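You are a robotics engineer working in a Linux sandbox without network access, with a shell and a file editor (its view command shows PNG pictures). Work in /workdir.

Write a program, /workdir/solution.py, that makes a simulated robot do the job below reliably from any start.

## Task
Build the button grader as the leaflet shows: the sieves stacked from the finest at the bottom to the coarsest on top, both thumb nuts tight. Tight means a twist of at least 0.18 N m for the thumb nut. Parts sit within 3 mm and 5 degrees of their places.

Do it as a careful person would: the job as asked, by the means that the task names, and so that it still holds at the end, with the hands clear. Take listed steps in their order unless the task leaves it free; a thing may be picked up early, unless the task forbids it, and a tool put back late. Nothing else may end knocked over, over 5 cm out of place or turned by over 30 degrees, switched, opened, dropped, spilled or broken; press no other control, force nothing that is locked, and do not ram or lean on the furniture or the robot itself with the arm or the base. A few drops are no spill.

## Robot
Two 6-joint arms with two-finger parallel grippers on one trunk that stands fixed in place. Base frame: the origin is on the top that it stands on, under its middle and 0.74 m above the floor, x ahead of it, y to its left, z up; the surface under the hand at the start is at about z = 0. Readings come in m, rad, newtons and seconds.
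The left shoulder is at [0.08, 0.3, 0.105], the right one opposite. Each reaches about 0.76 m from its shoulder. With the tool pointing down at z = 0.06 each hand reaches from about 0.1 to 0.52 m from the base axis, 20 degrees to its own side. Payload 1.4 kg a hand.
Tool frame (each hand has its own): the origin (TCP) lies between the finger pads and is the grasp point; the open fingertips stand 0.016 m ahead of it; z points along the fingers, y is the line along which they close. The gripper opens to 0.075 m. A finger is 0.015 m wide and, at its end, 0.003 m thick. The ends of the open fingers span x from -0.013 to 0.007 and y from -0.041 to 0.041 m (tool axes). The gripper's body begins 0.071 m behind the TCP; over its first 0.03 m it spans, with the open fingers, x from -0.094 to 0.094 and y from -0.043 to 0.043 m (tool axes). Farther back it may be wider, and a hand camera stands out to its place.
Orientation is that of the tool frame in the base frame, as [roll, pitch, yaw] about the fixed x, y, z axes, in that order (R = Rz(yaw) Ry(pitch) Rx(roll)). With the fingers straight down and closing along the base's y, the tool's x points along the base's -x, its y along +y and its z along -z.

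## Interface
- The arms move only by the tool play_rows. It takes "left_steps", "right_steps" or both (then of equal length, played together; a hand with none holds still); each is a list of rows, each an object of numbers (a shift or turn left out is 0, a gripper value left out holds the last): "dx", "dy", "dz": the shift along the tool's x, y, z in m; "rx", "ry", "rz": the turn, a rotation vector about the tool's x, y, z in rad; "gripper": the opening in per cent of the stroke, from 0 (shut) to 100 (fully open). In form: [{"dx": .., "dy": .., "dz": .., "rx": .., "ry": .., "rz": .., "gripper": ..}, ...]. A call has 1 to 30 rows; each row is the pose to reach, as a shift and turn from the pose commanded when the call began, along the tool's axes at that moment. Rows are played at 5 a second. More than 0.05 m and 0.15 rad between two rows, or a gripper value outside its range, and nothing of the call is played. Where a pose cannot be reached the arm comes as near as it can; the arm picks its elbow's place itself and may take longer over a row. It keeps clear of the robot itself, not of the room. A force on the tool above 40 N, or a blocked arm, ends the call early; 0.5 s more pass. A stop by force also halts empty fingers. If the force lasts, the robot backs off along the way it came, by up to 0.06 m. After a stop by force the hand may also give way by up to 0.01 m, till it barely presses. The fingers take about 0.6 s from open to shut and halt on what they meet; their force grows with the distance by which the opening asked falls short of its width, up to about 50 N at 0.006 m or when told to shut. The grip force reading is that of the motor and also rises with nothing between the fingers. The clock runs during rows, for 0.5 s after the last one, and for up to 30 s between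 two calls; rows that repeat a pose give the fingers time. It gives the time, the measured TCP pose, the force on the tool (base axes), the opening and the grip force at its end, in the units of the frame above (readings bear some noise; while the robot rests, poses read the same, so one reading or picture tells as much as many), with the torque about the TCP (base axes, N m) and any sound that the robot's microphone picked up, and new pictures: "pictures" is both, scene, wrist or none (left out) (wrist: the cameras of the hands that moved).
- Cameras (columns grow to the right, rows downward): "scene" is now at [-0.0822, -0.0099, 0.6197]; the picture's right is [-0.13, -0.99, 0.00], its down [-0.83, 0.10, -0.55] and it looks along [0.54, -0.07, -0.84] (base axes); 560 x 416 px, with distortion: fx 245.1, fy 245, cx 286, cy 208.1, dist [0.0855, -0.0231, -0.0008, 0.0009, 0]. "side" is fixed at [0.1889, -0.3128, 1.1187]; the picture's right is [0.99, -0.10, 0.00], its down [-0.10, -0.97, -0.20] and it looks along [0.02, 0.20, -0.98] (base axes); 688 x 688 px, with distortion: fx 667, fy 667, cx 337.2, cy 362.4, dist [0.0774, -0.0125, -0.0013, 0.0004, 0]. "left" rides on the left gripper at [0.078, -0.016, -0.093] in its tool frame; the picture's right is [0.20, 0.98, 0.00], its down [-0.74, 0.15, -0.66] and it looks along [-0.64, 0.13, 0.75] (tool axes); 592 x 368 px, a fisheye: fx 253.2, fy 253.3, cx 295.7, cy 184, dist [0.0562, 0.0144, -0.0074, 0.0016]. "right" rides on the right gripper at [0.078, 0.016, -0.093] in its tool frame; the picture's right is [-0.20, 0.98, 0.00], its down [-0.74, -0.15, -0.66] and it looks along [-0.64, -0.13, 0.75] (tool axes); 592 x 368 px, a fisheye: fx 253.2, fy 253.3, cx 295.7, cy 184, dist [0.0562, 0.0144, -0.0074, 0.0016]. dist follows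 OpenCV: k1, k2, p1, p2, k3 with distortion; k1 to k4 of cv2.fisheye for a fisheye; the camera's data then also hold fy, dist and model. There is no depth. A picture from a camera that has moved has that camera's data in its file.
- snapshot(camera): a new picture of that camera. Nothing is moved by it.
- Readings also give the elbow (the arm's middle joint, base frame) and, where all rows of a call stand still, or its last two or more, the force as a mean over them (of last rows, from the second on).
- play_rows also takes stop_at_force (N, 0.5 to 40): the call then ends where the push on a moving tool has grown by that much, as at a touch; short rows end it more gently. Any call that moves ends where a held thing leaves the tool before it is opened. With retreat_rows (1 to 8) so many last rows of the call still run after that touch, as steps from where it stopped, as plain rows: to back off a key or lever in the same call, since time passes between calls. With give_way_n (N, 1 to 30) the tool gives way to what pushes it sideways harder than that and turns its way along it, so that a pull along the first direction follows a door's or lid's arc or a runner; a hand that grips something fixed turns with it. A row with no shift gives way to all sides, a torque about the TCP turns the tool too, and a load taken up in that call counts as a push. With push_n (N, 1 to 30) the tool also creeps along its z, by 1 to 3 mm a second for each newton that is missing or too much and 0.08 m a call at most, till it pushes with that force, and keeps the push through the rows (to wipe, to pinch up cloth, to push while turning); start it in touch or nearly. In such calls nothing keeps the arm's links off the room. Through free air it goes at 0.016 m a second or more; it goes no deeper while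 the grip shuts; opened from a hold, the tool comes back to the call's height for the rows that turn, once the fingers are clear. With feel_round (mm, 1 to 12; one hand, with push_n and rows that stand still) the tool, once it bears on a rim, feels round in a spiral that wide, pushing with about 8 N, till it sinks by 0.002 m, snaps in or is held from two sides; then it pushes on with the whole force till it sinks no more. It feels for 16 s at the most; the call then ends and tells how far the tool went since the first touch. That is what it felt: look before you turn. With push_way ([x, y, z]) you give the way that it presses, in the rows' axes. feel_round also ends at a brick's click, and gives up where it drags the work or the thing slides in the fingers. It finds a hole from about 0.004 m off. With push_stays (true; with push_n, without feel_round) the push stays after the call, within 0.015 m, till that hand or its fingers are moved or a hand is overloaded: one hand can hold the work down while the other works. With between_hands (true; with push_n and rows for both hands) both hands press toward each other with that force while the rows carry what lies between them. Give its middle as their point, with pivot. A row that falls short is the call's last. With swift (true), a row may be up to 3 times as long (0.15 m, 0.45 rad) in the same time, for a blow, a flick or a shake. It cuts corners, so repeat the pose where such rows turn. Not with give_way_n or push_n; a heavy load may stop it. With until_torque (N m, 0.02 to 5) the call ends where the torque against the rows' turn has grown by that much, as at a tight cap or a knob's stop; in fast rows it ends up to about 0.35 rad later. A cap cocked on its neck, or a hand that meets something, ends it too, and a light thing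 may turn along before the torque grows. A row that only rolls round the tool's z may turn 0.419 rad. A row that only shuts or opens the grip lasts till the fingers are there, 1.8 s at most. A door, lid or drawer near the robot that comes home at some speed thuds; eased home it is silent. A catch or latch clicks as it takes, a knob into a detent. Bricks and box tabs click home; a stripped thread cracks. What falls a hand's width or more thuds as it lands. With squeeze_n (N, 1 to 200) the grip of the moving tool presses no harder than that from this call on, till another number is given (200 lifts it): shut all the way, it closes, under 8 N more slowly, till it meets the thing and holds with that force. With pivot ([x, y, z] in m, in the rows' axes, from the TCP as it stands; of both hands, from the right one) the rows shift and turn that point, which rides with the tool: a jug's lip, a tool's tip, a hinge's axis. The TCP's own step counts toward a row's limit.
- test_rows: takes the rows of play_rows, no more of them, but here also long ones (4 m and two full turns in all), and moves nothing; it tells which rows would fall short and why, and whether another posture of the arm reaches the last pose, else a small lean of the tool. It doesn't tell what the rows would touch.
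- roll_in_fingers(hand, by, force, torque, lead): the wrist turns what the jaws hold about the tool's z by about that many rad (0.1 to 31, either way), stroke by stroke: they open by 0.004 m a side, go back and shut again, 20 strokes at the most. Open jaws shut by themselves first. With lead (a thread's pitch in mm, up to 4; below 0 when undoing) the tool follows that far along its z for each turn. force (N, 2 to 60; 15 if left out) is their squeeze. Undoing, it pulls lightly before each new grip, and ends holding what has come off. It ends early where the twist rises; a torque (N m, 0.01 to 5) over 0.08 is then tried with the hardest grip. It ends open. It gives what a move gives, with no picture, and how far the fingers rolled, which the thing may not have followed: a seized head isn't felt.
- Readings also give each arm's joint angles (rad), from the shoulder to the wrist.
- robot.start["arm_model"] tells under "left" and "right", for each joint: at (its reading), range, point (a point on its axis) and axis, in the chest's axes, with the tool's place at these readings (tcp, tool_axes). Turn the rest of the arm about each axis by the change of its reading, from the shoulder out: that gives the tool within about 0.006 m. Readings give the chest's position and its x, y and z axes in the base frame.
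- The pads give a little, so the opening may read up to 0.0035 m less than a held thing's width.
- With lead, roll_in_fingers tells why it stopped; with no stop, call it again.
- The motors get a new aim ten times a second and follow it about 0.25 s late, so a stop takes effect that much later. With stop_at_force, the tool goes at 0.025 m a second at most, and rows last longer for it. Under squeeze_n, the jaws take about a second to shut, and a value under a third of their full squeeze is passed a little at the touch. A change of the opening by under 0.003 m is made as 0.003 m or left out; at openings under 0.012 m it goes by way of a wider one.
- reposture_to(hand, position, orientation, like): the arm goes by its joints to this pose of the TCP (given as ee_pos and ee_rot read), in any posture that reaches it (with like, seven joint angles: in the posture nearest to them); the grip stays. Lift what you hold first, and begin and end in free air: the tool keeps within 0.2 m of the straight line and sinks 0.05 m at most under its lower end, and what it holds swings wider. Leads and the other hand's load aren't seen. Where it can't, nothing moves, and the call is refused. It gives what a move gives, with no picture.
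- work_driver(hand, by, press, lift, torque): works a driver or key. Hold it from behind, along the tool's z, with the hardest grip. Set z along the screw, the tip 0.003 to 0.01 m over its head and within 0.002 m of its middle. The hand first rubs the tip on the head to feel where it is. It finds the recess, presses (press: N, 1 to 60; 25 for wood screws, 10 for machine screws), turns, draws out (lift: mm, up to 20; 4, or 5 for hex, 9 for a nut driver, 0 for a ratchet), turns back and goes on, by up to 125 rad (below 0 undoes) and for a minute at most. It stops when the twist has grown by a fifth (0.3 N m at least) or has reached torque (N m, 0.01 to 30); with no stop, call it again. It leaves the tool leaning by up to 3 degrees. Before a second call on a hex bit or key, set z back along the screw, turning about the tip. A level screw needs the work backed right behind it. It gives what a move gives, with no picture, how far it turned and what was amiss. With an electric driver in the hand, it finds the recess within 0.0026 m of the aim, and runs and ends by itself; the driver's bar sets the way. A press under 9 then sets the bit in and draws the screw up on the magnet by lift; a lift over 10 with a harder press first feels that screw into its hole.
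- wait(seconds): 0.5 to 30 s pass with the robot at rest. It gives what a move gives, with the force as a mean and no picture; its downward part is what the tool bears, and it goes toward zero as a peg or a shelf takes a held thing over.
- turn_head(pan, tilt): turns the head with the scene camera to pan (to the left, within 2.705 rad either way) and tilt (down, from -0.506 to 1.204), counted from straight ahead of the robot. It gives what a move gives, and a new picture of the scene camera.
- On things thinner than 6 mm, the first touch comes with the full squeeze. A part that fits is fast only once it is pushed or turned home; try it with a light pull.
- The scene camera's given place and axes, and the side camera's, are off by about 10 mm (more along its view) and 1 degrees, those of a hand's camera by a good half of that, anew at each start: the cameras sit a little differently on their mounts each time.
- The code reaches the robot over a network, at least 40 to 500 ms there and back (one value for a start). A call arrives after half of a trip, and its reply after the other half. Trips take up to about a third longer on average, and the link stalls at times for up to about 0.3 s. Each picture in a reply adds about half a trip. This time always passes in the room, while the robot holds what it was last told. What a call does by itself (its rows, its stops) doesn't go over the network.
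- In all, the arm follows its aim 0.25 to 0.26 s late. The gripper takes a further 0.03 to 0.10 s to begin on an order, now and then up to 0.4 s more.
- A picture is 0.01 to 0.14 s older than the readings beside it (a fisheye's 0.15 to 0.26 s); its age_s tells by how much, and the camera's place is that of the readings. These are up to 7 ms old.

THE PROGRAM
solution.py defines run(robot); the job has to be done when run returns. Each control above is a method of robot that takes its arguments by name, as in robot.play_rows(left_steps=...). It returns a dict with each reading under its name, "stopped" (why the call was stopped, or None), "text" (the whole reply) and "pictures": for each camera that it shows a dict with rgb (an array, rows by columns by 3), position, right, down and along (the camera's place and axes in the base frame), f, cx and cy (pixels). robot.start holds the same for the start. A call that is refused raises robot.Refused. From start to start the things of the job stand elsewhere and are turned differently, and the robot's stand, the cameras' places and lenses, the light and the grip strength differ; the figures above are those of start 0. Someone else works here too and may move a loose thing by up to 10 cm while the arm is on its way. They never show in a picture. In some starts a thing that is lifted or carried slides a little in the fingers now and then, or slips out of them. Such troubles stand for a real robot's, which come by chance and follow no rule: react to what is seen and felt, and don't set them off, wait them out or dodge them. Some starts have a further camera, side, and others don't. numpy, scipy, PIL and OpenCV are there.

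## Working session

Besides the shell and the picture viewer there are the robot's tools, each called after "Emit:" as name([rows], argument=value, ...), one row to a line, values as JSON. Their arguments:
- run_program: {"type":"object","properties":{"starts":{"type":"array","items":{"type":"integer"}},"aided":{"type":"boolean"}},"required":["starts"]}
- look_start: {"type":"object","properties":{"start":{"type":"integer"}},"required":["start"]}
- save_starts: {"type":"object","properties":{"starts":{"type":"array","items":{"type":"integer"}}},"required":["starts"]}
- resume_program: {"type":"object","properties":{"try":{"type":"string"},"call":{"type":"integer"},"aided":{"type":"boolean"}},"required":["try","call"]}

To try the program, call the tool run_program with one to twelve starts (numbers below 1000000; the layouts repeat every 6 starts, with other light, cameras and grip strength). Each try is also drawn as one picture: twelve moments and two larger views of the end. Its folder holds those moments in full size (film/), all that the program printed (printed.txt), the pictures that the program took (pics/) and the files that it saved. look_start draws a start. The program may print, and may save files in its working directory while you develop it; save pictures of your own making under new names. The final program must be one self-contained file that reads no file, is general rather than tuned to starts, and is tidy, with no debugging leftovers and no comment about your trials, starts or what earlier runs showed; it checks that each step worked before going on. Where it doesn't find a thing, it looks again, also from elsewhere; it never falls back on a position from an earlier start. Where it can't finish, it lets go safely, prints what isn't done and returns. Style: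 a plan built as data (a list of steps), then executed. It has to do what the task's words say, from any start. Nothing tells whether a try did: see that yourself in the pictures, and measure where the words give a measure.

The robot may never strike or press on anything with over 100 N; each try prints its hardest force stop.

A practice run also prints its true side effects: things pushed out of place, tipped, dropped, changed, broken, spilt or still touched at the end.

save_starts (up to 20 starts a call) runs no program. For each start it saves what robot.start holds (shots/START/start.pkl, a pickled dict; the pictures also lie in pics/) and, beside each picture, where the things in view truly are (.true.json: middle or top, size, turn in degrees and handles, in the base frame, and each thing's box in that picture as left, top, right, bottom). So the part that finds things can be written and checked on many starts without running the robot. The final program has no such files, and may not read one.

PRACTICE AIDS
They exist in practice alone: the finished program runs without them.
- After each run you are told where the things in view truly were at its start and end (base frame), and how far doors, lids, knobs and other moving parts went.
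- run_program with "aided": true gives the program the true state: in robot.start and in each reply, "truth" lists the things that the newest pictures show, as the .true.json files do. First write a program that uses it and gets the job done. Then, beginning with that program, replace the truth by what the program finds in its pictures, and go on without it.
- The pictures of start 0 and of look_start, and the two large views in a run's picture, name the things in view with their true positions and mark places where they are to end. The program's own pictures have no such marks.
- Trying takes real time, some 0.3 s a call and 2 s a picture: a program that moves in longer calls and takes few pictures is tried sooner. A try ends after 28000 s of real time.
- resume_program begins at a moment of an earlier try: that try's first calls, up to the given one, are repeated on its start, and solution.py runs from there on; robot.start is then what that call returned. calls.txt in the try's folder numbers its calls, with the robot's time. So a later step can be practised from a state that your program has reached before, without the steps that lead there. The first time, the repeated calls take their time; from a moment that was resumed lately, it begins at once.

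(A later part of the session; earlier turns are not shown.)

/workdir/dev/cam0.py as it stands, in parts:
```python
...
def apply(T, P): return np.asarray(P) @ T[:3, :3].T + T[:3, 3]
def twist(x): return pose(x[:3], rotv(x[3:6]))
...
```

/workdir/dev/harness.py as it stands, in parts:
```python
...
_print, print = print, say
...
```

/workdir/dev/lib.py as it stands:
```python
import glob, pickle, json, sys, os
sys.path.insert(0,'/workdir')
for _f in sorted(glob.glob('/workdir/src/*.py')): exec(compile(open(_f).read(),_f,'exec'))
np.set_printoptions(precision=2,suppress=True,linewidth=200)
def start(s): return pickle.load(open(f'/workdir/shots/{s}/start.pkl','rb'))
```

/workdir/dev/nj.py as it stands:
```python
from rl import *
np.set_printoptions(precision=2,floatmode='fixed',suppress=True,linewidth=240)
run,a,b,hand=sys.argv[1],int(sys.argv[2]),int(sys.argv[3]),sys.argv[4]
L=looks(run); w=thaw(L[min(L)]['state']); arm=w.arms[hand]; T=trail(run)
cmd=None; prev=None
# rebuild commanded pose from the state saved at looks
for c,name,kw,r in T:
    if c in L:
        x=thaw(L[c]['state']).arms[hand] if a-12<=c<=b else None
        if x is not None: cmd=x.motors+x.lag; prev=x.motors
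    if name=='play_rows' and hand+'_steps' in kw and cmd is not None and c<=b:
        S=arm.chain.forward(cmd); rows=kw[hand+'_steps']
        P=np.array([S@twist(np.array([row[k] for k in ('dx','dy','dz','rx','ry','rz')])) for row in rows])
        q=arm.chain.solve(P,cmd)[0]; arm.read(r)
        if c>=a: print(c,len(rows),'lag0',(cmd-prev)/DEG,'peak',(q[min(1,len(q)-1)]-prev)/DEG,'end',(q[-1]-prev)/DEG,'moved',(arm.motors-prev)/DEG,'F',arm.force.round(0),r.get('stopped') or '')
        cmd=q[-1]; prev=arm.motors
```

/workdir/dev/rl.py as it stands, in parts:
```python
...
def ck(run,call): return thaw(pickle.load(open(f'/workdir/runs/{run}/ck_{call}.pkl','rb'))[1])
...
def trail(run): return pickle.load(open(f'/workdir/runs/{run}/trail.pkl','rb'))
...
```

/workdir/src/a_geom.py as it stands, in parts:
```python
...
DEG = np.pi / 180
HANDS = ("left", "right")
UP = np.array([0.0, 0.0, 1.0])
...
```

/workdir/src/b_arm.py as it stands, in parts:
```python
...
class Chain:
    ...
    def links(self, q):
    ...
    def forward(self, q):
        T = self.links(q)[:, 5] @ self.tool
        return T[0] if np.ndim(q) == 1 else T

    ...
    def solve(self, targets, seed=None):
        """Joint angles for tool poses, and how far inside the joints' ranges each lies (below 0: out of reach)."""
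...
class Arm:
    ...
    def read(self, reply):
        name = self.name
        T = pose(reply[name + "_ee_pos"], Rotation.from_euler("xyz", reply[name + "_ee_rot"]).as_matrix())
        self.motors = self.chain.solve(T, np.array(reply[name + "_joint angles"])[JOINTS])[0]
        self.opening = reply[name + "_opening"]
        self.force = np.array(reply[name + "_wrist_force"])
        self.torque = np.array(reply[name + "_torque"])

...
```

```bash
cd /workdir && python3 dev/nj.py 030_start30 95 130 left 2>&1 | cut -c1-230; python3 dev/nj.py 030_start26 58 92 right 2>&1 | cut -c1-230;  python3 dev/nj.py 030_start32 160 195 left 2>&1 | cut -c1-230
```

```text
96 5 lag0 [ 0.50  0.13  1.00 -1.91  1.09 -0.59] peak [ 0.50 -0.99  2.18 -3.66  1.09  0.90] end [ 0.60 -1.18  4.49 -7.16  1.09  1.30] moved [ 0.21 -1.14  3.26 -5.10  0.35  0.49] F [ 5.00 -7.00  2.00] 
99 2 lag0 [ 0.36  0.00  1.00 -1.67  0.73  0.53] peak [-0.87  1.66  1.08 -1.67 -1.42 -0.89] end [-0.87  1.66  1.08 -1.67 -1.42 -0.89] moved [-0.54 -0.02  0.21 -0.15 -0.21 -0.08] F [-0.00 -5.00  1.00] 
102 4 lag0 [-0.27  1.66  0.85 -1.52 -1.05 -0.70] peak [ 0.00  2.24 -0.00  0.00 -2.39  1.47] end [ 0.00  0.70  0.00 -0.00 -0.45  0.18] moved [ 0.10  0.00 -0.06  0.10 -0.23  0.08] F [ 2.00 -4.00 -1.00] 
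103 4 lag0 [-0.10  0.69  0.06 -0.10 -0.22  0.09] peak [ 0.00  2.73  0.00 -0.00 -2.32  0.00] end [ 0.00  0.73  0.00 -0.00 -0.25  0.00] moved [ 0.01  0.03 -0.06  0.07 -0.16 -0.10] F [ 2.00 -3.00 -1.00] 
106 4 lag0 [-0.00  0.74 -0.01  0.02 -0.08  0.10] peak [ 0.00  3.18  0.00 -0.00 -1.92  0.00] end [ 0.00  0.72 -0.00  0.00 -0.08  0.00] moved [-0.09 -0.01 -0.01  0.02  0.01  0.02] F [ 2.00 -3.00 -1.00] 
107 4 lag0 [ 0.09  0.73  0.01 -0.02 -0.09 -0.02] peak [ 0.00  3.66  0.00 -0.00 -2.28 -1.30] end [ 0.00  0.75  0.00 -0.00 -0.10 -0.09] moved [ 0.03 -0.02  0.00  0.03 -0.04 -0.08] F [ 2.00 -5.00 -0.00] 
110 4 lag0 [-0.03  0.77 -0.00 -0.03 -0.06 -0.01] peak [ 0.00  4.12  0.00 -0.00  0.00  0.00] end [-0.00  0.76  0.00 -0.00 -0.00 -0.00] moved [-0.06 -0.01  0.01  0.01 -0.03 -0.05] F [ 2.00 -5.00 -1.00] 
111 4 lag0 [ 0.06  0.77 -0.01 -0.01  0.03  0.05] peak [ 0.00  4.43  0.00 -0.00  0.00  0.00] end [-0.00  0.78  0.00 -0.00 -0.00 -0.00] moved [-0.01 -0.02  0.02 -0.00 -0.00 -0.01] F [ 2.00 -4.00 -1.00] 
114 4 lag0 [ 0.01  0.80 -0.02  0.00  0.00  0.01] peak [ 0.00  4.43  0.00 -0.00 -2.34 -1.50] end [ 0.00  0.77  0.00 -0.00 -0.11 -0.20] moved [ 0.02 -0.07  0.08 -0.06  0.03 -0.13] F [ 2.00 -5.00 -0.00] 
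115 4 lag0 [-0.02  0.85 -0.08  0.06 -0.14 -0.07] peak [ 0.00  4.45  0.00 -0.00 -2.84 -1.46] end [ 0.00  0.82  0.00 -0.00 -0.15 -0.12] moved [ 0.00  0.05 -0.04  0.04 -0.19 -0.16] F [ 0.00 -4.00 -1.00] 
118 4 lag0 [ 0.00  0.82 -0.04  0.04  0.05  0.04] peak [ 0.00  4.43  0.00 -0.00  0.00  0.00] end [ 0.00  0.78 -0.00  0.00  0.00 -0.00] moved [ 0.03  0.04  0.02 -0.01  0.03  0.02] F [ 2.00 -3.00 -1.00] 
119 4 lag0 [-0.03  0.73 -0.02  0.01 -0.03 -0.02] peak [ 0.00  4.42  0.00 -0.00  0.00  0.00] end [ 0.00  0.74 -0.00  0.00  0.00 -0.00] moved [ 0.01 -0.01  0.01 -0.01  0.01  0.01] F [ 2.00 -3.00 -2.00] 
122 4 lag0 [-0.01  0.75  0.01 -0.02 -0.01 -0.01] peak [ 0.00  4.42  0.00 -0.00  0.00 -1.38] end [ 0.00  0.73  0.00 -0.00  0.00 -0.10] moved [-0.06  0.01 -0.08  0.08 -0.03 -0.06] F [ 1.00 -3.00 -2.00] 
123 4 lag0 [ 0.06  0.72  0.08 -0.08  0.03 -0.04] peak [ 0.00  4.44  0.00 -0.00  0.00  0.00] end [ 0.00  0.79  0.00 -0.00  0.00  0.00] moved [-0.02 -0.01  0.01  0.00 -0.01 -0.02] F [ 1.00 -6.00 -2.00] 
126 4 lag0 [ 0.02  0.80 -0.02  0.02 -0.04 -0.08] peak [ 0.00  4.43  0.00 -0.00  0.00 -1.45] end [ 0.00  0.76 -0.00  0.00  0.00 -0.11] moved [ 0.00  0.02 -0.05  0.10  0.02 -0.21] F [ 2.00 -4.00  0.00] 
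127 4 lag0 [-0.00  0.73  0.05 -0.10 -0.02  0.09] peak [ 0.00  4.43  0.00 -0.00 -2.44  0.00] end [ 0.00  0.78  0.00 -0.00 -0.08  0.00] moved [ 0.03  0.01 -0.01  0.02 -0.10  0.03] F [ 1.00 -4.00 -0.00] 
130 4 lag0 [-0.03  0.77  0.03 -0.04  0.02 -0.03] peak [ 0.00  4.43  0.00 -0.00  0.00  0.00] end [ 0.00  0.77  0.00 -0.00  0.00  0.00] moved [ 0.07 -0.02 -0.00  0.01  0.09 -0.03] F [ 2.00 -3.00 -2.00] 
59 5 lag0 [-0.14  0.13 -0.23 -1.72 -0.88 -0.67] peak [ 0.91  1.14  1.95 -3.55 -1.12  0.89] end [ 1.20  1.80  3.88 -7.23 -1.24  1.27] moved [ 0.65  1.07  3.16 -4.73 -0.24  0.37] F [ 0.00 -2.00  5.00] 
62 3 lag0 [ 0.50  0.79  0.67 -2.02 -1.08  0.86] peak [ 0.50 -1.05  0.67 -2.77 -1.41  1.16] end [ 0.57 -1.12  0.67 -3.02 -1.52  1.26] moved [ 0.03 -0.22  0.51 -1.35 -0.58  0.27] F [3.00 3.00 1.00] 
65 4 lag0 [ 0.55 -0.90  0.15 -1.55 -0.83  1.00] peak [-0.00 -2.14 -0.00  0.00  0.00 -1.71] end [-0.00 -0.60 -0.00  0.00 -0.00 -0.41] moved [-0.16 -0.03  0.08  0.23  0.10 -0.48] F [3.00 4.00 2.00] 
66 4 lag0 [ 0.16 -0.57 -0.08 -0.23 -0.10  0.07] peak [ 0.00 -2.63  0.00 -2.83 -0.00  1.57] end [-0.00 -0.62 -0.00 -0.34 -0.00  0.27] moved [-0.19 -0.89  0.67 -0.47  0.05  0.08] F [2.00 3.00 1.00] 
69 4 lag0 [ 0.20  0.19 -0.58  0.00 -0.04  0.20] peak [-0.00 -2.11  0.00 -2.81  0.00 -1.52] end [ 0.00 -0.25  0.00 -0.39  0.00 -0.27] moved [ 0.02 -0.73  0.50 -0.26  0.05 -0.27] F [0.00 2.00 1.00] 
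70 4 lag0 [-0.02  0.48 -0.50 -0.12 -0.05  0.01] peak [-0.00 -0.00  0.00 -3.00 -2.32 -1.84] end [ 0.00 -0.00  0.00 -0.51 -0.24 -0.62] moved [-0.01 -0.02  0.14 -0.13 -0.18 -0.54] F [1.00 4.00 1.00] 
73 4 lag0 [-0.06  0.01 -0.11 -0.46 -0.16 -0.14] peak [ 0.00 -0.00  0.00 -3.61  0.00 -1.45] end [-0.00 -0.00 -0.00 -0.61 -0.00 -0.15] moved [ 0.05 -0.02  0.39 -0.64  0.04 -0.20] F [2.00 4.00 2.00] 
74 4 lag0 [-0.05  0.02 -0.39  0.02 -0.04  0.05] peak [ 0.00 -1.88  0.00 -3.40 -0.00  1.54] end [-0.00 -0.29 -0.00 -0.42 -0.00  0.14] moved [-0.12  0.04  0.07 -0.45 -0.21  0.05] F [ 1.00  1.00 -0.00] 
77 4 lag0 [ 0.13 -0.32 -0.10  0.06  0.21  0.11] peak [-0.00 -2.34  0.00 -0.00  0.00 -0.00] end [ 0.00 -0.37  0.00 -0.00  0.00  0.00] moved [ 0.13 -0.21 -0.01  0.04  0.10  0.16] F [2.00 2.00 1.00] 
78 4 lag0 [-0.13 -0.16  0.01 -0.04 -0.10 -0.16] peak [-0.00 -2.21  0.00 -0.00 -2.30 -1.55] end [ 0.00 -0.16  0.00 -0.00 -0.17 -0.27] moved [-0.00 -0.34  0.41 -0.04 -0.19 -0.29] F [2.00 3.00 3.00] 
81 4 lag0 [ 0.00  0.18 -0.41  0.04  0.02  0.01] peak [ 0.00 -0.00  0.00 -3.41  0.00 -1.39] end [ 0.00 -0.00 -0.00 -0.45  0.00 -0.12] moved [ 0.17  0.00  0.20 -0.77  0.15 -0.09] F [2.00 2.00 3.00] 
82 4 lag0 [-0.17 -0.00 -0.20  0.32 -0.15 -0.04] peak [-0.00 -2.19  0.00 -0.00 -0.00  1.96] end [-0.00 -0.24 -0.00  0.00 -0.00  0.51] moved [ 0.10 -0.05  0.22 -0.12  0.04  0.65] F [3.00 2.00 3.00] 
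85 4 lag0 [-0.08 -0.22 -0.23  0.15 -0.03 -0.13] peak [ 0.00 -2.63  0.00 -0.00  0.00 -1.77] end [ 0.00 -0.38 -0.00  0.00  0.00 -0.49] moved [-0.09 -0.24  0.14 -0.03 -0.11 -0.41] F [2.00 1.00 1.00] 
86 4 lag0 [ 0.09 -0.14 -0.14  0.03  0.11 -0.08] peak [-0.00 -2.59  0.00 -0.00  0.00 -1.86] end [ 0.00 -0.26  0.00 -0.00  0.00 -0.55] moved [ 0.07 -0.20  0.05  0.00  0.15 -0.27] F [2.00 2.00 1.00] 
89 4 lag0 [-0.07 -0.04 -0.09  0.02 -0.15 -0.28] peak [-0.00 -0.00  0.00 -3.00 -0.00  1.53] end [-0.00 -0.00  0.00 -0.22 -0.00  0.16] moved [ 0.05  0.04  0.01 -0.31  0.02  0.38] F [1.00 0.00 1.00] 
90 4 lag0 [-0.05 -0.04 -0.01  0.09 -0.02 -0.22] peak [ 0.00  0.00 -0.00  0.00  0.00 -1.45] end [-0.00 -0.00  0.00 -0.00 -0.00 -0.08] moved [-0.11  0.05 -0.03  0.07 -0.11 -0.33] F [1.00 1.00 2.00] 
162 6 lag0 [ 0.14  1.23 -1.54  1.27 -0.33 -0.73] peak [ 1.05 -1.03  2.58 -2.66  1.12 -0.73] end [ 2.04 -1.38  7.46 -6.89  1.35  0.90] moved [ 0.79 -0.23  6.84 -5.80  1.49  0.09] F [ 5.00 -8.00  2.00] 
165 4 lag0 [ 1.20 -1.15  0.67 -1.03 -0.14  0.88] peak [ 1.64 -1.34 -1.19  1.55 -1.65  1.03] end [ 2.08 -1.46 -1.44  1.79 -2.25  1.13] moved [ 1.03  0.01 -0.16  0.74 -0.26  0.00] F [ 1.00  2.00 -6.00] 
168 4 lag0 [ 0.98 -1.49 -1.14  0.92 -2.02  1.06] peak [ 0.00 -2.18  0.00 -2.96 -2.61  2.26] end [ 0.00 -0.51  0.00 -0.54 -0.72  0.30] moved [-0.33  0.05 -0.04 -0.22  0.08 -0.06] F [ 1.00 -3.00  0.00] 
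169 4 lag0 [ 0.33 -0.56  0.04 -0.32 -0.81  0.36] peak [-0.00 -2.67  0.00 -2.91 -3.23  2.83] end [ 0.00 -0.52  0.00 -0.32 -0.77  0.53] moved [-0.27 -0.09  0.18 -0.46 -0.19  0.40] F [-1.00 -1.00 -0.00] 
172 4 lag0 [ 0.28 -0.44 -0.17  0.13 -0.58  0.14] peak [-0.00 -3.13  0.00 -0.00 -3.91 -1.41] end [ 0.00 -0.55  0.00 -0.00 -0.99 -0.11] moved [-0.17  0.03 -0.09  0.08 -0.38 -0.41] F [-0.00 -0.00 -2.00] 
173 4 lag0 [ 0.17 -0.59  0.09 -0.08 -0.61  0.29] peak [-0.00 -3.61  0.00 -0.00 -4.21  2.61] end [ 0.00 -0.56  0.00 -0.00 -0.95  0.22] moved [-0.28 -0.23 -0.09  0.10 -0.68  0.20] F [-1.00  0.00 -1.00] 
176 4 lag0 [ 0.30 -0.32  0.07 -0.10 -0.29 -0.02] peak [-0.00 -3.58  0.00 -0.00 -4.30 -1.27] end [ 0.00 -0.35  0.00 -0.00 -0.84 -0.14] moved [-0.30 -0.26  0.03 -0.01 -0.49 -0.29] F [-1.00 -1.00 -1.00] 
177 4 lag0 [ 0.30 -0.09 -0.03  0.01 -0.35  0.15] peak [ 1.85 -0.00  0.00 -0.00  0.00  0.00] end [ 0.82 -0.00  0.00 -0.00 -0.00  0.00] moved [ 0.22 -0.02  0.02 -0.03  0.44  0.03] F [-0.00 -1.00  0.00] 
180 2 lag0 [ 0.60  0.04 -0.07  0.06 -0.43 -0.03] peak [ 1.50  1.00 -1.21  1.53  1.38  1.14] end [ 1.50  1.00 -1.21  1.53  1.38  1.14] moved [ 0.28 -0.02  0.05  0.04  1.53  0.02] F [-1.00  6.00 -3.00] 
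183 4 lag0 [ 1.16  1.00 -1.25  1.48 -0.31  1.01] peak [ 1.49  1.10 -1.40  1.58 -1.74  1.17] end [ 1.81  1.16 -1.51  1.65 -2.43  1.28] moved [ 0.84  0.03 -0.15  0.58 -0.33  0.03] F [-3.00 10.00 -5.00] 
186 4 lag0 [ 0.96  1.11 -1.30  1.04 -2.10  1.24] peak [-0.00 -0.00  0.00 -2.94 -4.52  2.74] end [ 0.00 -0.00 -0.00 -0.42 -0.90  0.34] moved [-0.37  0.06 -0.13 -0.06 -0.61  0.13] F [-0.00 -0.00  0.00] 
187 4 lag0 [ 0.37 -0.06  0.13 -0.36 -0.29  0.21] peak [ 0.00 -0.00 -0.00 -3.25 -4.20  2.71] end [ 0.00 -0.00 -0.00 -0.24 -0.33  0.19] moved [-0.37 -0.00  0.05 -0.55 -0.36  0.10] F [-2.00  0.00 -1.00] 
190 4 lag0 [ 0.40  0.00 -0.08  0.33  0.04  0.13] peak [-0.00 -0.00 -0.00  0.00 -4.25  2.83] end [-0.00 -0.00  0.00 -0.00 -0.40  0.26] moved [-0.33  0.03 -0.11  0.17 -0.32  0.24] F [-2.00  4.00 -3.00] 
191 4 lag0 [ 0.33 -0.03  0.11 -0.17 -0.08  0.02] peak [ 0.00 -0.00  0.00 -0.00 -4.64 -1.44] end [-0.00 -0.00  0.00 -0.00 -0.76 -0.39] moved [-0.29 -0.03  0.11 -0.13 -0.48 -0.41] F [-3.00  3.00 -2.00] 
194 4 lag0 [ 0.26 -0.01 -0.02  0.06 -0.40  0.00] peak [-0.00 -0.00  0.00  2.79 -4.93 -1.95] end [-0.00 -0.00  0.00  0.28 -1.07 -1.02] moved [-0.25  0.02 -0.02  0.78 -0.76 -0.83] F [-2.00  0.00 -0.00] 
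195 4 lag0 [ 0.25 -0.02  0.02 -0.50 -0.31 -0.20] peak [ 1.93 -0.00  0.00 -3.17 -0.00 -1.83] end [ 0.77 -0.00  0.00 -0.34 -0.00 -0.74] moved [ 0.09 -0.08  0.08 -0.59  0.15 -0.71] F [-2.00  3.00 -1.00] 
```

```bash
cd /workdir && cat > dev/band.py <<'E'
from rl import *
np.set_printoptions(precision=2,floatmode='fixed',suppress=True,linewidth=240)
def series(run):
    w=ck(run,0); T=trail(run); out=[]
    cmd={h:a.motors.copy() for h,a in w.arms.items()}
    for c,name,kw,r in T:
        for h,arm in w.arms.items():
            if h+'_ee_pos' not in r: continue
            prev=arm.motors; arm.read(r)
            if name=='play_rows' and h+'_steps' in kw:
                S=arm.chain.forward(cmd[h])
                P=np.array([S@twist(np.array([row[k] for k in ('dx','dy','dz','rx','ry','rz')])) for row in kw[h+'_steps']])
                q=[]; s=cmd[h]
                for part in np.array_split(P,max(1,len(P)//5)):
                    qq=arm.chain.solve(part,s)[0]; s=qq[-1]; q+=list(qq)
                q=np.vstack([cmd[h],q]); cmd[h]=q[-1]
                out.append(dict(c=c,h=h,aims=q,prev=prev,q=arm.motors,F=arm.force,stopped=r.get('stopped'),tool=arm.chain.forward(arm.motors)))
                if r.get('stopped'): cmd[h]=arm.motors.copy()
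            elif name=='wait' and out and out[-1]['h']==h and out[-1]['c']==c-1: out[-1]['rest']=arm.motors
    return out
if __name__=='__main__':
    run,a,b,h=sys.argv[1],int(sys.argv[2]),int(sys.argv[3]),sys.argv[4]
    for d in series(run):
        if a<=d['c']<=b and d['h']==h: print(d['c'],len(d['aims'])-1,'q',np.round(d['q']/DEG).astype(int),'moved',(d['q']-d['prev'])/DEG,'raw',(d['aims'][-1]-d['q'])/DEG,d['F'].round(0))
E
python3 dev/band.py 030_start30 60 160 left | cut -c1-200 | awk 'NR<14 || NR>30'; python3 - <<'E'
import sys; sys.path.insert(0,'/workdir/dev')
from rl import *
w=ck('030_start30',0); a=w.arms['left']; print(a.chain.low/DEG,a.chain.high/DEG)
E
```

```text
80 14 q [ 15  -8 122  42  84 -17] moved [ 51.59   8.45  27.96 -29.80  -4.75 -11.45] raw [ 0.52  0.59  0.86 -1.24 -1.06 -0.96] [0.00 1.00 4.00]
83 5 q [ 14  -6 128  34  83 -17] moved [-0.79  1.91  6.05 -7.72 -0.40 -0.38] raw [-0.05  0.63  1.23 -1.79 -0.91 -0.34] [-1.00 -1.00  4.00]
86 4 q [ 15  -5 132  28  84 -17] moved [ 0.82  1.80  4.63 -6.19  0.43  0.44] raw [ 0.27  0.72  1.22 -1.87  0.85  0.75] [0.00 2.00 4.00]
89 6 q [ 15  -5 132  28  83 -17] moved [-0.11 -0.01 -0.02  0.08 -0.15 -0.10] raw [ 0.07 -0.09  0.01 -0.15  0.23  0.12] [-1.00  0.00 -1.00]
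90 7 q [ 15  -8 122  43  83 -17] moved [ -0.01  -3.44 -10.31  14.90   0.00  -0.01] raw [ 0.10 -1.54 -1.42  1.12  0.24  0.14] [-0.00 -1.00 -6.00]
93 24 q [ 63  15  97  44  80 -11] moved [ 48.35  23.06 -25.23   0.87  -3.21   5.77] raw [ 0.59 -1.94  0.96 -2.32  1.49 -0.69] [ 5.00 -6.00  0.00]
96 5 q [ 63  14 100  39  80 -11] moved [ 0.21 -1.14  3.26 -5.10  0.35  0.49] raw [ 0.39 -2.09  1.14 -2.28  1.13  0.69] [ 5.00 -7.00  2.00]
99 2 q [ 63  14 100  38  80 -11] moved [-0.54 -0.02  0.21 -0.15 -0.21 -0.08] raw [-0.35 -0.36  0.77 -1.81 -0.89 -0.92] [-0.00 -5.00  1.00]
102 4 q [ 63  14 100  38  80 -11] moved [ 0.10  0.00 -0.06  0.10 -0.23  0.08] raw [-0.11 -1.36 -0.02 -0.40  0.12 -0.01] [ 2.00 -4.00 -1.00]
103 4 q [ 63  14 100  38  80 -11] moved [ 0.01  0.03 -0.06  0.07 -0.16 -0.10] raw [-0.01 -1.35 -0.02 -0.37  0.26 -0.00] [ 2.00 -3.00 -1.00]
106 4 q [ 63  14 100  38  80 -11] moved [-0.09 -0.01 -0.01  0.02  0.01  0.02] raw [ 0.09 -1.32 -0.07 -0.32  0.26 -0.12] [ 2.00 -3.00 -1.00]
107 4 q [ 63  14 100  38  80 -11] moved [ 0.03 -0.02  0.00  0.03 -0.04 -0.08] raw [-0.04 -1.29 -0.08 -0.33  0.28 -0.11] [ 2.00 -5.00 -0.00]
110 4 q [ 63  14 100  38  80 -11] moved [-0.06 -0.01  0.01  0.01 -0.03 -0.05] raw [ 0.05 -1.28 -0.09 -0.31  0.37 -0.05] [ 2.00 -5.00 -1.00]
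144 5 q [ 63  12  93  47  79 -11] moved [-0.10 -1.71 -7.90  9.15 -0.06  0.01] raw [ 0.03 -2.17 -0.99  0.73  0.29 -0.06] [ 0.00 -1.00 -6.00]
145 25 q [ 13 -10 122  43  81 -17] moved [-49.38 -21.59  28.93  -4.38   1.95  -5.31] raw [-0.20 -1.21  0.53 -2.02  1.41  0.71] [ 7.00 -3.00  1.00]
146 10 q [ 15  -6 132  28  83 -17] moved [  1.16   3.97  10.64 -15.05   2.27   0.27] raw [ 0.54  0.89  0.82 -2.31  1.50 -0.69] [0.00 2.00 3.00]
147 6 q [ 14  -6 132  28  83 -16] moved [-0.37 -0.16  0.05 -0.16 -0.31  0.06] raw [-0.15 -1.25  0.03 -0.44 -1.33  0.26] [ 4.00 -2.00 -1.00]
148 7 q [ 14 -11 122  41  83 -16] moved [ -0.38  -4.73 -10.47  13.76  -0.43  -0.02] raw [-0.22 -1.42 -1.27  1.76 -1.10 -0.09] [ 1.00 -2.00 -6.00]
149 5 q [ 10 -11 122  46  75 -32] moved [ -3.46   0.01  -0.25   4.66  -7.80 -15.99] raw [-0.49  0.41 -1.04  1.40 -1.39 -1.34] [-6.00 -1.00 -4.00]
152 5 q [ 11  -9 129  37  76 -33] moved [ 0.95  2.06  7.29 -8.96  1.00  0.12] raw [ 0.40  0.73  1.18 -1.95  1.25  0.63] [0.00 2.00 4.00]
155 4 q [ 12  -6 133  31  77 -33] moved [ 0.67  2.36  4.29 -5.90  1.20 -0.02] raw [ 0.26  0.81  1.22 -2.09  1.09 -0.71] [0.00 1.00 4.00]
158 6 q [ 12  -6 133  31  77 -33] moved [-0.32 -0.02  0.04 -0.07 -0.25 -0.01] raw [-0.27 -0.61  0.10 -0.41 -0.28  0.03] [ 4.00 -1.00 -0.00]
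159 7 q [ 12 -10 123  45  77 -33] moved [ 0.05 -4.18 -9.95 14.30  0.06  0.10] raw [-0.46 -1.27 -1.72  1.38 -0.39 -0.19] [ 1.00 -2.00 -5.00]
[-148.0  -88.0    2.0  -88.0    2.0 -118.0] [173.0 118.0 175.0  88.0 178.0 118.0]
```

```bash
cd /workdir && cat > dev/band2.py <<'E'
from band import *
import pickle
D={}
for s in range(24,36):
    D[s]=series(f'030_start{s}')
pickle.dump(D,open('/workdir/dev/band.pkl','wb'))
E
python3 dev/band2.py; cat > dev/band3.py <<'E'
from rl import *
np.set_printoptions(precision=2,floatmode='fixed',suppress=True,linewidth=240)
D=pickle.load(open('/workdir/dev/band.pkl','rb'))
W=ck('030_start24',0)
def loads(chain,q):
    """gravity torque on each joint from unit masses at elbow, wrist, hand"""
    L=chain.links(q)[0]
    pts=[(1,chain.points[2]),(2,chain.points[3]),(5,apply(chain.tool,np.array([-0.044,0,-0.13])))]
    out=[]
    for link,p in pts:
        P=apply(L[link],p)
        out.append([ (np.cross(P-apply(L[j],chain.points[j]),-UP)@(L[j][:3,:3]@chain.axes[j])) if j<=link else 0 for j in range(6)])
    return np.array(out)
def samples(s,h,j):
    ch=W.arms[h].chain; X=[]
    for d in D[s]:
        if d['h']!=h or d['stopped']: continue
        a=d['aims'][:,j]; mv=(d['q'][j]-d['prev'][j])/DEG
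        dif=np.diff(a); way=np.sign(a[-1]-a[-2]) if len(a)>3 else 0
        if not way: continue
        k=len(a)-1
        while k>0 and (a[k]-a[k-1])*way>-1e-4: k-=1
        run=(a[-1]-a[k])*way/DEG
        if run<6 or d['tool'][2,3]<0.02: continue
        q=d.get('rest',d['q'])
        X.append((way,(a[-1]-q[j])/DEG,*loads(ch,q)[:,j],'rest' in d,d['c']))
    return np.array(X,float)
if __name__=='__main__':
  for j in (1,2,3,4,0,5):
    print('joint',j)
    for s in D:
        line=f'{s}'
        for h in HANDS:
            X=samples(s,h,j); way,raw=X[:,0],X[:,1]
            g=X[:,2:5]@np.array([1.0,0.8,1.2])
            A=np.c_[way,way*np.abs(g),g,np.ones(len(g))] if j in(1,2,3) else np.c_[way,np.ones(len(g))]
            w=np.ones(len(A))
            for _ in range(6):
                c=np.linalg.lstsq(A*w[:,None],raw*w,rcond=None)[0]; r=raw-A@c; w=1/np.sqrt(1+(r/0.25)**2)
            line+=f' | {h[0]} n={len(A):3d} {c} mad {1.48*np.median(np.abs(r)):.2f} g {np.percentile(g,[5,95])}'
        print(line)
E
python3 dev/band3.py
```

```text
joint 1
24 | l n= 80 [ 0.26  1.69 -0.60  0.09] mad 0.21 g [0.27 0.75] | r n= 78 [ 0.51  1.05 -0.07 -0.04] mad 0.17 g [0.17 0.48]
25 | l n= 25 [ 0.36  1.32 -0.81 -0.07] mad 0.29 g [0.11 0.78] | r n=136 [ 0.38  1.58  0.08 -0.06] mad 0.21 g [0.15 0.66]
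26 | l n= 82 [ 0.44  1.38  0.16 -0.17] mad 0.22 g [0.27 0.70] | r n= 90 [ 0.01  2.33  0.62 -1.13] mad 0.59 g [0.21 0.55]
27 | l n= 28 [ 0.46  1.16 -0.10 -0.10] mad 0.14 g [0.19 0.71] | r n=137 [ 0.42  1.32 -0.13 -0.17] mad 0.22 g [0.13 0.65]
28 | l n= 86 [ 0.41  1.35  0.07 -0.16] mad 0.19 g [0.23 0.59] | r n= 87 [ 0.32  1.63 -0.21 -0.13] mad 0.28 g [0.22 0.80]
29 | l n= 76 [ 0.52  1.09 -0.77  0.12] mad 0.18 g [0.24 0.65] | r n= 75 [ 0.42  1.38 -0.26 -0.08] mad 0.13 g [0.22 0.56]
30 | l n= 87 [ 0.42  1.34 -0.91  0.18] mad 0.27 g [0.28 0.73] | r n= 85 [ 0.22  1.84 -0.15 -0.11] mad 0.17 g [0.16 0.50]
31 | l n= 25 [ 0.47  1.36 -0.58  0.02] mad 0.14 g [0.11 0.77] | r n=134 [ 0.42  1.50 -0.55  0.02] mad 0.20 g [0.15 0.66]
32 | l n= 82 [ 0.39  1.35 -0.79  0.07] mad 0.22 g [0.23 0.82] | r n= 77 [ 0.39  1.33 -0.28 -0.05] mad 0.17 g [0.21 0.57]
33 | l n= 29 [ 0.62  0.96 -0.94  0.09] mad 0.22 g [0.18 0.79] | r n=135 [ 0.49  1.15 -0.41  0.12] mad 0.20 g [0.13 0.65]
34 | l n= 80 [ 0.10  1.90 -0.22 -0.20] mad 0.19 g [0.28 0.60] | r n= 77 [ 0.39  1.57  0.06 -0.28] mad 0.32 g [0.21 0.78]
35 | l n= 76 [ 0.36  1.45 -0.60  0.04] mad 0.27 g [0.25 0.66] | r n= 76 [ 0.39  1.56 -0.17 -0.16] mad 0.20 g [0.19 0.60]
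joint 2
24 | l n=112 [-0.06  2.09  1.75 -1.30] mad 0.30 g [0.49 0.56] | r n=107 [-0.69  3.55 -2.76  1.14] mad 0.24 g [0.49 0.57]
25 | l n= 47 [ -9.55  19.50 -15.09   8.22] mad 0.38 g [0.50 0.58] | r n=163 [-1.26  4.25 -1.20  0.35] mad 0.31 g [0.48 0.57]
26 | l n=118 [ 2.33 -1.98  0.27 -0.45] mad 0.33 g [0.49 0.57] | r n=118 [0.82 0.40 0.16 1.71] mad 0.90 g [0.49 0.57]
27 | l n= 50 [ 0.22  1.73 -2.18  0.86] mad 0.18 g [0.50 0.57] | r n=165 [ 0.01  2.14 -1.39  0.68] mad 0.19 g [0.48 0.57]
28 | l n=114 [ 0.77  0.85  1.78 -1.22] mad 0.24 g [0.49 0.57] | r n=105 [ 0.04  2.15 -3.11  1.65] mad 0.35 g [0.49 0.57]
29 | l n=103 [-0.32  2.88 -3.01  1.39] mad 0.27 g [0.49 0.57] | r n=112 [-0.90  3.75 -0.43  0.00] mad 0.19 g [0.49 0.56]
30 | l n=138 [-0.40  2.75 -2.48  1.11] mad 0.34 g [0.49 0.56] | r n=111 [-0.91  4.01 -3.75  1.81] mad 0.19 g [0.49 0.57]
31 | l n= 52 [ 0.93  0.61 -0.07 -0.17] mad 0.23 g [0.50 0.57] | r n=160 [-0.80  3.51  0.08 -0.31] mad 0.26 g [0.48 0.57]
32 | l n=122 [-0.79  3.63 -2.64  1.21] mad 0.26 g [0.49 0.57] | r n=101 [-0.30  2.52 -2.38  1.22] mad 0.22 g [0.49 0.57]
33 | l n= 51 [-0.35  2.61  2.24 -1.35] mad 0.20 g [0.49 0.57] | r n=163 [-0.01  2.18  1.74 -1.23] mad 0.28 g [0.48 0.56]
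34 | l n=113 [-0.04  2.33 -4.05  1.91] mad 0.24 g [0.49 0.56] | r n= 97 [-0.55  3.16  3.25 -1.95] mad 0.40 g [0.49 0.57]
35 | l n=104 [-0.20  2.70  1.12 -0.96] mad 0.35 g [0.49 0.57] | r n=104 [-0.33  2.63 -0.28 -0.07] mad 0.27 g [0.49 0.56]
joint 3
24 | l n=111 [ 1.31  2.45 -2.33  0.26] mad 0.33 g [0.04 0.08] | r n=103 [ 1.04  1.64 -2.52  0.12] mad 0.26 g [0.04 0.09]
25 | l n= 49 [  1.57  -8.90 -20.36   0.83] mad 0.55 g [0.04 0.09] | r n=168 [ 1.07  5.29 -1.35  0.14] mad 0.35 g [0.05 0.08]
26 | l n=114 [ 1.02  5.64 -4.40  0.33] mad 0.42 g [0.04 0.08] | r n=121 [  1.12   1.54 -24.88   0.65] mad 0.72 g [0.04 0.09]
27 | l n= 45 [  1.91 -10.11 -17.36   0.90] mad 0.24 g [0.03 0.08] | r n=166 [ 1.25  1.78 -0.66 -0.12] mad 0.29 g [0.04 0.09]
28 | l n=119 [ 1.21  3.22 -4.64  0.23] mad 0.26 g [0.03 0.08] | r n=103 [ 1.24  2.12 -7.52  0.34] mad 0.34 g [0.04 0.09]
29 | l n=101 [ 0.88  3.38 -3.17  0.16] mad 0.24 g [0.04 0.08] | r n=105 [ 1.21  2.01 -3.21  0.16] mad 0.29 g [0.04 0.09]
30 | l n=142 [ 1.47 -0.41 -1.74 -0.02] mad 0.45 g [0.04 0.08] | r n=110 [ 1.17 -1.45 -5.44  0.17] mad 0.28 g [0.04 0.09]
31 | l n= 48 [ 1.22 -0.07 -2.60  0.14] mad 0.34 g [0.04 0.08] | r n=166 [ 1.58 -2.16 -5.91  0.45] mad 0.32 g [0.05 0.08]
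32 | l n=120 [ 1.12  2.17 -2.48  0.11] mad 0.29 g [0.04 0.08] | r n=104 [ 1.10  3.98 -4.24  0.11] mad 0.24 g [0.04 0.09]
33 | l n= 50 [ 1.23  2.95  1.74 -0.03] mad 0.28 g [0.04 0.09] | r n=163 [ 1.10  4.92 -3.73  0.24] mad 0.27 g [0.04 0.09]
34 | l n=121 [ 1.15  4.87 -0.58  0.09] mad 0.27 g [0.04 0.08] | r n= 94 [ 1.35  1.50 -3.06  0.18] mad 0.39 g [0.04 0.09]
35 | l n=101 [ 1.26 -2.31 -6.94  0.40] mad 0.37 g [0.04 0.09] | r n=104 [ 1.30 -0.92 -4.58  0.20] mad 0.26 g [0.04 0.09]
joint 4
24 | l n= 67 [1.08 0.12] mad 0.29 g [-0.02  0.03] | r n= 71 [ 0.81 -0.14] mad 0.17 g [-0.02  0.02]
25 | l n= 18 [0.83 0.11] mad 0.38 g [-0.02  0.01] | r n=132 [ 0.99 -0.05] mad 0.21 g [-0.02  0.02]
26 | l n= 69 [ 0.94 -0.17] mad 0.17 g [-0.02  0.03] | r n= 84 [ 1.07 -0.61] mad 0.27 g [-0.02  0.02]
27 | l n= 18 [ 1.28 -0.12] mad 0.15 g [-0.03  0.01] | r n=127 [ 0.95 -0.09] mad 0.22 g [-0.02  0.03]
28 | l n= 82 [0.81 0.13] mad 0.25 g [-0.02  0.02] | r n= 72 [ 0.89 -0.04] mad 0.17 g [-0.03  0.03]
29 | l n= 69 [ 1.15 -0.06] mad 0.16 g [-0.03  0.03] | r n= 70 [ 1.15 -0.18] mad 0.17 g [-0.02  0.02]
30 | l n= 76 [1.03 0.19] mad 0.27 g [-0.02  0.02] | r n= 75 [ 0.86 -0.09] mad 0.18 g [-0.02  0.02]
31 | l n= 17 [ 1.01 -0.06] mad 0.15 g [-0.03  0.01] | r n=127 [1.03 0.05] mad 0.16 g [-0.02  0.02]
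32 | l n= 69 [ 0.92 -0.05] mad 0.21 g [-0.02  0.03] | r n= 73 [ 1.00 -0.05] mad 0.18 g [-0.02  0.02]
33 | l n= 19 [1.27 0.02] mad 0.22 g [-0.03  0.01] | r n=131 [ 0.90 -0.26] mad 0.22 g [-0.02  0.02]
34 | l n= 75 [ 1.03 -0.17] mad 0.27 g [-0.02  0.02] | r n= 68 [0.91 0.03] mad 0.16 g [-0.03  0.03]
35 | l n= 70 [ 1.09 -0.14] mad 0.19 g [-0.03  0.03] | r n= 67 [ 1.18 -0.10] mad 0.20 g [-0.02  0.02]
joint 0
24 | l n= 76 [ 0.46 -0.13] mad 0.18 g [0.00 0.00] | r n= 82 [ 0.32 -0.03] mad 0.14 g [0.00 0.00]
25 | l n= 26 [ 0.37 -0.06] mad 0.37 g [0.00 0.00] | r n=131 [ 0.32 -0.15] mad 0.16 g [0.00 0.00]
26 | l n= 79 [ 0.43 -0.05] mad 0.16 g [0.00 0.00] | r n= 94 [0.48 0.51] mad 0.27 g [0.00 0.00]
27 | l n= 27 [ 0.44 -0.02] mad 0.17 g [0.00 0.00] | r n=133 [0.50 0.16] mad 0.15 g [0.00 0.00]
28 | l n= 87 [ 0.39 -0.03] mad 0.14 g [0.00 0.00] | r n= 75 [ 0.40 -0.01] mad 0.12 g [0.00 0.00]
29 | l n= 75 [ 0.64 -0.16] mad 0.11 g [0.00 0.00] | r n= 79 [ 0.56 -0.02] mad 0.09 g [0.00 0.00]
30 | l n= 84 [ 0.47 -0.13] mad 0.17 g [0.00 0.00] | r n= 88 [ 0.39 -0.06] mad 0.16 g [0.00 0.00]
31 | l n= 27 [ 0.41 -0.02] mad 0.18 g [0.00 0.00] | r n=129 [ 0.39 -0.08] mad 0.14 g [0.00 0.00]
32 | l n= 78 [ 0.49 -0.08] mad 0.12 g [0.00 0.00] | r n= 82 [ 0.36 -0.05] mad 0.12 g [0.00 0.00]
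33 | l n= 29 [ 0.51 -0.02] mad 0.13 g [0.00 0.00] | r n=132 [ 0.35 -0.12] mad 0.16 g [0.00 0.00]
34 | l n= 83 [ 0.37 -0.04] mad 0.17 g [0.00 0.00] | r n= 69 [0.39 0.08] mad 0.14 g [0.00 0.00]
35 | l n= 76 [ 0.67 -0.21] mad 0.16 g [0.00 0.00] | r n= 76 [ 0.52 -0.11] mad 0.18 g [0.00 0.00]
joint 5
24 | l n= 69 [ 1.28 -0.61] mad 0.33 g [0.00 0.00] | r n= 76 [1.37 0.42] mad 0.29 g [0.00 0.00]
25 | l n= 20 [ 0.58 -0.17] mad 0.25 g [0.00 0.00] | r n=132 [1.43 0.40] mad 0.31 g [0.00 0.00]
26 | l n= 69 [ 1.27 -0.34] mad 0.29 g [0.00 0.00] | r n= 86 [1.47 1.93] mad 0.35 g [0.00 0.00]
27 | l n= 20 [1.01 0.06] mad 0.17 g [0.00 0.00] | r n=129 [1.45 0.73] mad 0.40 g [0.00 0.00]
28 | l n= 84 [ 1.30 -0.30] mad 0.24 g [0.00 0.00] | r n= 70 [1.43 0.63] mad 0.28 g [0.00 0.00]
29 | l n= 71 [ 1.31 -0.40] mad 0.29 g [0.00 0.00] | r n= 77 [1.54 0.62] mad 0.29 g [0.00 0.00]
30 | l n= 77 [ 1.32 -0.68] mad 0.28 g [0.00 0.00] | r n= 82 [1.50 0.49] mad 0.26 g [0.00 0.00]
31 | l n= 21 [0.81 0.00] mad 0.15 g [0.00 0.00] | r n=129 [1.55 0.46] mad 0.26 g [0.00 0.00]
32 | l n= 74 [ 1.37 -0.45] mad 0.31 g [0.00 0.00] | r n= 75 [1.24 0.36] mad 0.27 g [0.00 0.00]
33 | l n= 21 [ 1.12 -0.10] mad 0.19 g [0.00 0.00] | r n=129 [1.35 0.44] mad 0.29 g [0.00 0.00]
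34 | l n= 77 [ 1.55 -0.53] mad 0.29 g [0.00 0.00] | r n= 62 [1.40 0.56] mad 0.34 g [0.00 0.00]
35 | l n= 69 [ 1.30 -0.39] mad 0.34 g [0.00 0.00] | r n= 73 [1.64 0.64] mad 0.29 g [0.00 0.00]
```

```bash
cd /workdir && cat > dev/band4.py <<'E'
from band3 import *
def fric(ch,q):
    g=loads(ch,q)[:,1]@np.array([1.0,0.8,1.2])
    return np.array([0.45,0.4+1.4*abs(g),1.1,1.35,1.0,1.0]),g
R={j:[] for j in range(6)}
for s in D:
    for h in HANDS:
        if (s,h)==(26,'right'): continue
        ch=W.arms[h].chain; cen=[]; fr=[]
        for j in range(6):
            X=samples(s,h,j); way,raw=X[:,0],X[:,1]; g=X[:,2:5]@np.array([1.0,0.8,1.2])
            nom=[0.45+0*g,0.4+1.4*np.abs(g),1.1+0*g,1.35+0*g,1+0*g,1+0*g][j]
            A=np.c_[way*nom,g if j==1 else np.ones(len(g))]; w=np.ones(len(A))
            for _ in range(6):
                c=np.linalg.lstsq(A*w[:,None],raw*w,rcond=None)[0]; r=raw-A@c; w=1/np.sqrt(1+(r/0.25)**2)
            cen.append(c[1]); fr.append(c[0])
        print(s,h[0],'scale',np.array(fr),'centre',np.array(cen))
        for d in D[s]:
            if d['h']!=h or len(d['aims'])!=5: continue
            a=(d['aims']-d['aims'][1])/DEG
            if not (np.abs(a[2])>np.abs(a[4])+0.3).any() or not all(abs(a[2,j])<0.02 or abs(a[2,j])>abs(a[4,j])+0.2 for j in range(6)): continue
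            f,g=fric(ch,d['prev']); centre=np.array(cen)*np.array([1,g,1,1,1,1]); mv=(d['q']-d['prev'])/DEG
            off=(d['aims'][1]-d['prev'])/DEG-centre
            for j in range(6):
                if abs(a[2,j])>0.3:
                    wy=np.sign(a[2,j]); R[j].append((wy*off[j],wy*a[2,j],wy*a[4,j],wy*mv[j],f[j],fr[j],wy,s))
pickle.dump(R,open('/workdir/dev/band4.pkl','wb'))
for j in range(6):
    X=np.array(R[j]); off,peak,end,mv,f,sc=X.T[:6]
    print('joint',j,len(X),'miscentre pct',np.percentile(off*X[:,6],[2,16,50,84,98]),'want',np.percentile(end,[16,50,84]))
    for nm,ff in(('nominal',f),('scaled',f*sc)):
        x=(peak-end+1.85*off)/ff; out=''
        for lo,hi in((0,1.1),(1.1,1.4),(1.4,1.7),(1.7,2.0),(2.0,2.3),(2.3,2.7),(2.7,9)):
            m=(x>lo)&(x<=hi)&(end>0.15)&(end<0.9)
            if m.sum()>4: out+=f' | {lo}: n{m.sum()} {np.median((mv-end)[m]):+.2f}±{np.std((mv-end)[m]):.2f}'
        print('  ',nm,out)
E
python3 dev/band4.py
```

```text
24 l scale [1.03 1.00 0.96 1.08 1.08 1.28] centre [-0.13 -0.40 -0.35  0.12  0.12 -0.61]
24 r scale [0.72 0.99 1.01 0.86 0.81 1.37] centre [-0.03 -0.19 -0.23 -0.04 -0.14  0.42]
25 l scale [0.83 0.93 1.08 0.91 0.83 0.58] centre [-0.06 -0.95 -0.12 -0.25  0.11 -0.17]
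25 r scale [0.70 1.05 0.82 1.03 0.99 1.43] centre [-0.15 -0.01 -0.18  0.03 -0.05  0.40]
26 l scale [0.97 1.06 1.17 1.01 0.94 1.27] centre [-0.05 -0.19 -0.33  0.05 -0.17 -0.34]
27 l scale [0.98 0.99 1.04 1.02 1.28 1.01] centre [-0.02 -0.38 -0.31 -0.03 -0.12  0.06]
27 r scale [1.10 0.99 0.99 1.01 0.95 1.45] centre [ 0.16 -0.48  0.00 -0.18 -0.09  0.73]
28 l scale [0.87 1.00 1.12 1.06 0.81 1.30] centre [-0.03 -0.28 -0.28 -0.06  0.13 -0.30]
28 r scale [0.88 1.07 1.03 1.08 0.89 1.43] centre [-0.01 -0.38  0.04 -0.13 -0.04  0.63]
29 l scale [1.41 0.95 1.04 0.81 1.15 1.31] centre [-0.16 -0.59 -0.14 -0.04 -0.06 -0.40]
29 r scale [1.24 1.03 0.94 1.00 1.15 1.54] centre [-0.02 -0.47 -0.16 -0.04 -0.18  0.62]
30 l scale [1.03 0.97 0.93 1.08 1.03 1.32] centre [-0.13 -0.61 -0.17 -0.12  0.19 -0.68]
30 r scale [0.87 0.96 1.00 0.84 0.86 1.50] centre [-0.06 -0.45 -0.07 -0.11 -0.09  0.49]
31 l scale [0.91 1.05 1.14 0.91 1.01 0.81] centre [-0.02 -0.57 -0.20 -0.02 -0.06  0.00]
31 r scale [0.86 1.06 0.95 1.10 1.03 1.55] centre [-0.08 -0.50 -0.17  0.11  0.05  0.46]
32 l scale [1.09 0.95 0.99 0.94 0.92 1.37] centre [-0.08 -0.64 -0.13 -0.05 -0.05 -0.45]
32 r scale [0.79 0.97 0.88 1.03 1.00 1.24] centre [-0.05 -0.40  0.02 -0.20 -0.05  0.36]
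33 l scale [1.13 1.00 0.96 1.03 1.27 1.12] centre [-0.02 -0.83 -0.14  0.07  0.02 -0.10]
33 r scale [0.77 1.01 1.03 1.05 0.90 1.35] centre [-0.12 -0.25 -0.31 -0.02 -0.26  0.44]
34 l scale [0.83 0.92 0.99 1.05 1.03 1.55] centre [-0.04 -0.63 -0.15  0.02 -0.17 -0.53]
34 r scale [0.86 1.13 1.07 1.09 0.91 1.40] centre [ 0.08 -0.40 -0.17 -0.02  0.03  0.56]
35 l scale [1.50 0.97 1.12 0.89 1.09 1.30] centre [-0.21 -0.49 -0.34  0.04 -0.14 -0.39]
35 r scale [1.15 1.06 0.94 0.97 1.18 1.64] centre [-0.11 -0.58 -0.16 -0.03 -0.10  0.64]
joint 0 8 miscentre pct [-1.12 -0.88 -0.14  0.63  0.76] want [0.68 0.78 1.10]
   nominal 
   scaled 
joint 1 350 miscentre pct [-1.10 -0.29  0.08  0.39  0.66] want [0.20 0.33 0.54]
   nominal  | 0: n82 -0.38±0.22 | 1.1: n49 -0.26±0.15 | 1.4: n89 -0.17±0.16 | 1.7: n48 -0.04±0.21 | 2.0: n27 -0.05±0.23 | 2.3: n25 +0.23±0.23 | 2.7: n22 +0.31±0.41
   scaled  | 0: n78 -0.35±0.22 | 1.1: n57 -0.29±0.17 | 1.4: n78 -0.17±0.15 | 1.7: n54 -0.09±0.21 | 2.0: n28 -0.02±0.24 | 2.3: n21 +0.17±0.22 | 2.7: n26 +0.25±0.38
joint 2 5 miscentre pct [-0.42 -0.14  0.08  0.43  0.86] want [0.35 0.67 0.86]
   nominal 
   scaled 
joint 3 586 miscentre pct [-1.26 -0.37 -0.08  0.14  0.32] want [0.17 0.30 0.50]
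   nominal  | 0: n23 -0.23±0.16 | 1.1: n52 -0.11±0.21 | 1.4: n119 -0.03±0.20 | 1.7: n163 +0.03±0.22 | 2.0: n95 -0.00±0.28 | 2.3: n29 +0.02±0.27 | 2.7: n12 +0.37±0.47
   scaled  | 0: n24 -0.21±0.17 | 1.1: n49 -0.08±0.21 | 1.4: n120 -0.05±0.21 | 1.7: n142 +0.02±0.21 | 2.0: n97 -0.01±0.27 | 2.3: n45 +0.13±0.26 | 2.7: n16 +0.05±0.49
joint 4 602 miscentre pct [-1.86 -0.24  0.11  0.37  1.60] want [0.14 0.29 0.50]
   nominal  | 0: n25 -0.38±0.22 | 1.1: n61 -0.20±0.17 | 1.4: n88 -0.13±0.19 | 1.7: n110 -0.03±0.16 | 2.0: n106 -0.05±0.20 | 2.3: n70 +0.05±0.19 | 2.7: n27 +0.07±0.28
   scaled  | 0: n25 -0.43±0.21 | 1.1: n70 -0.23±0.17 | 1.4: n88 -0.10±0.15 | 1.7: n102 -0.06±0.16 | 2.0: n99 -0.03±0.18 | 2.3: n66 +0.07±0.20 | 2.7: n37 +0.12±0.26
joint 5 595 miscentre pct [-0.91 -0.64  0.01  0.55  0.85] want [0.14 0.28 0.59]
   nominal  | 0: n191 -0.12±0.18 | 1.1: n34 -0.07±0.21 | 1.4: n37 -0.14±0.19 | 1.7: n29 -0.20±0.16 | 2.0: n46 -0.11±0.14 | 2.3: n62 -0.10±0.15 | 2.7: n24 +0.02±0.18
   scaled  | 0: n201 -0.12±0.19 | 1.1: n35 -0.18±0.17 | 1.4: n90 -0.12±0.15 | 1.7: n69 -0.04±0.13 | 2.0: n15 -0.04±0.11 | 2.3: n7 -0.06±0.17 | 2.7: n6 +0.09±0.33
```

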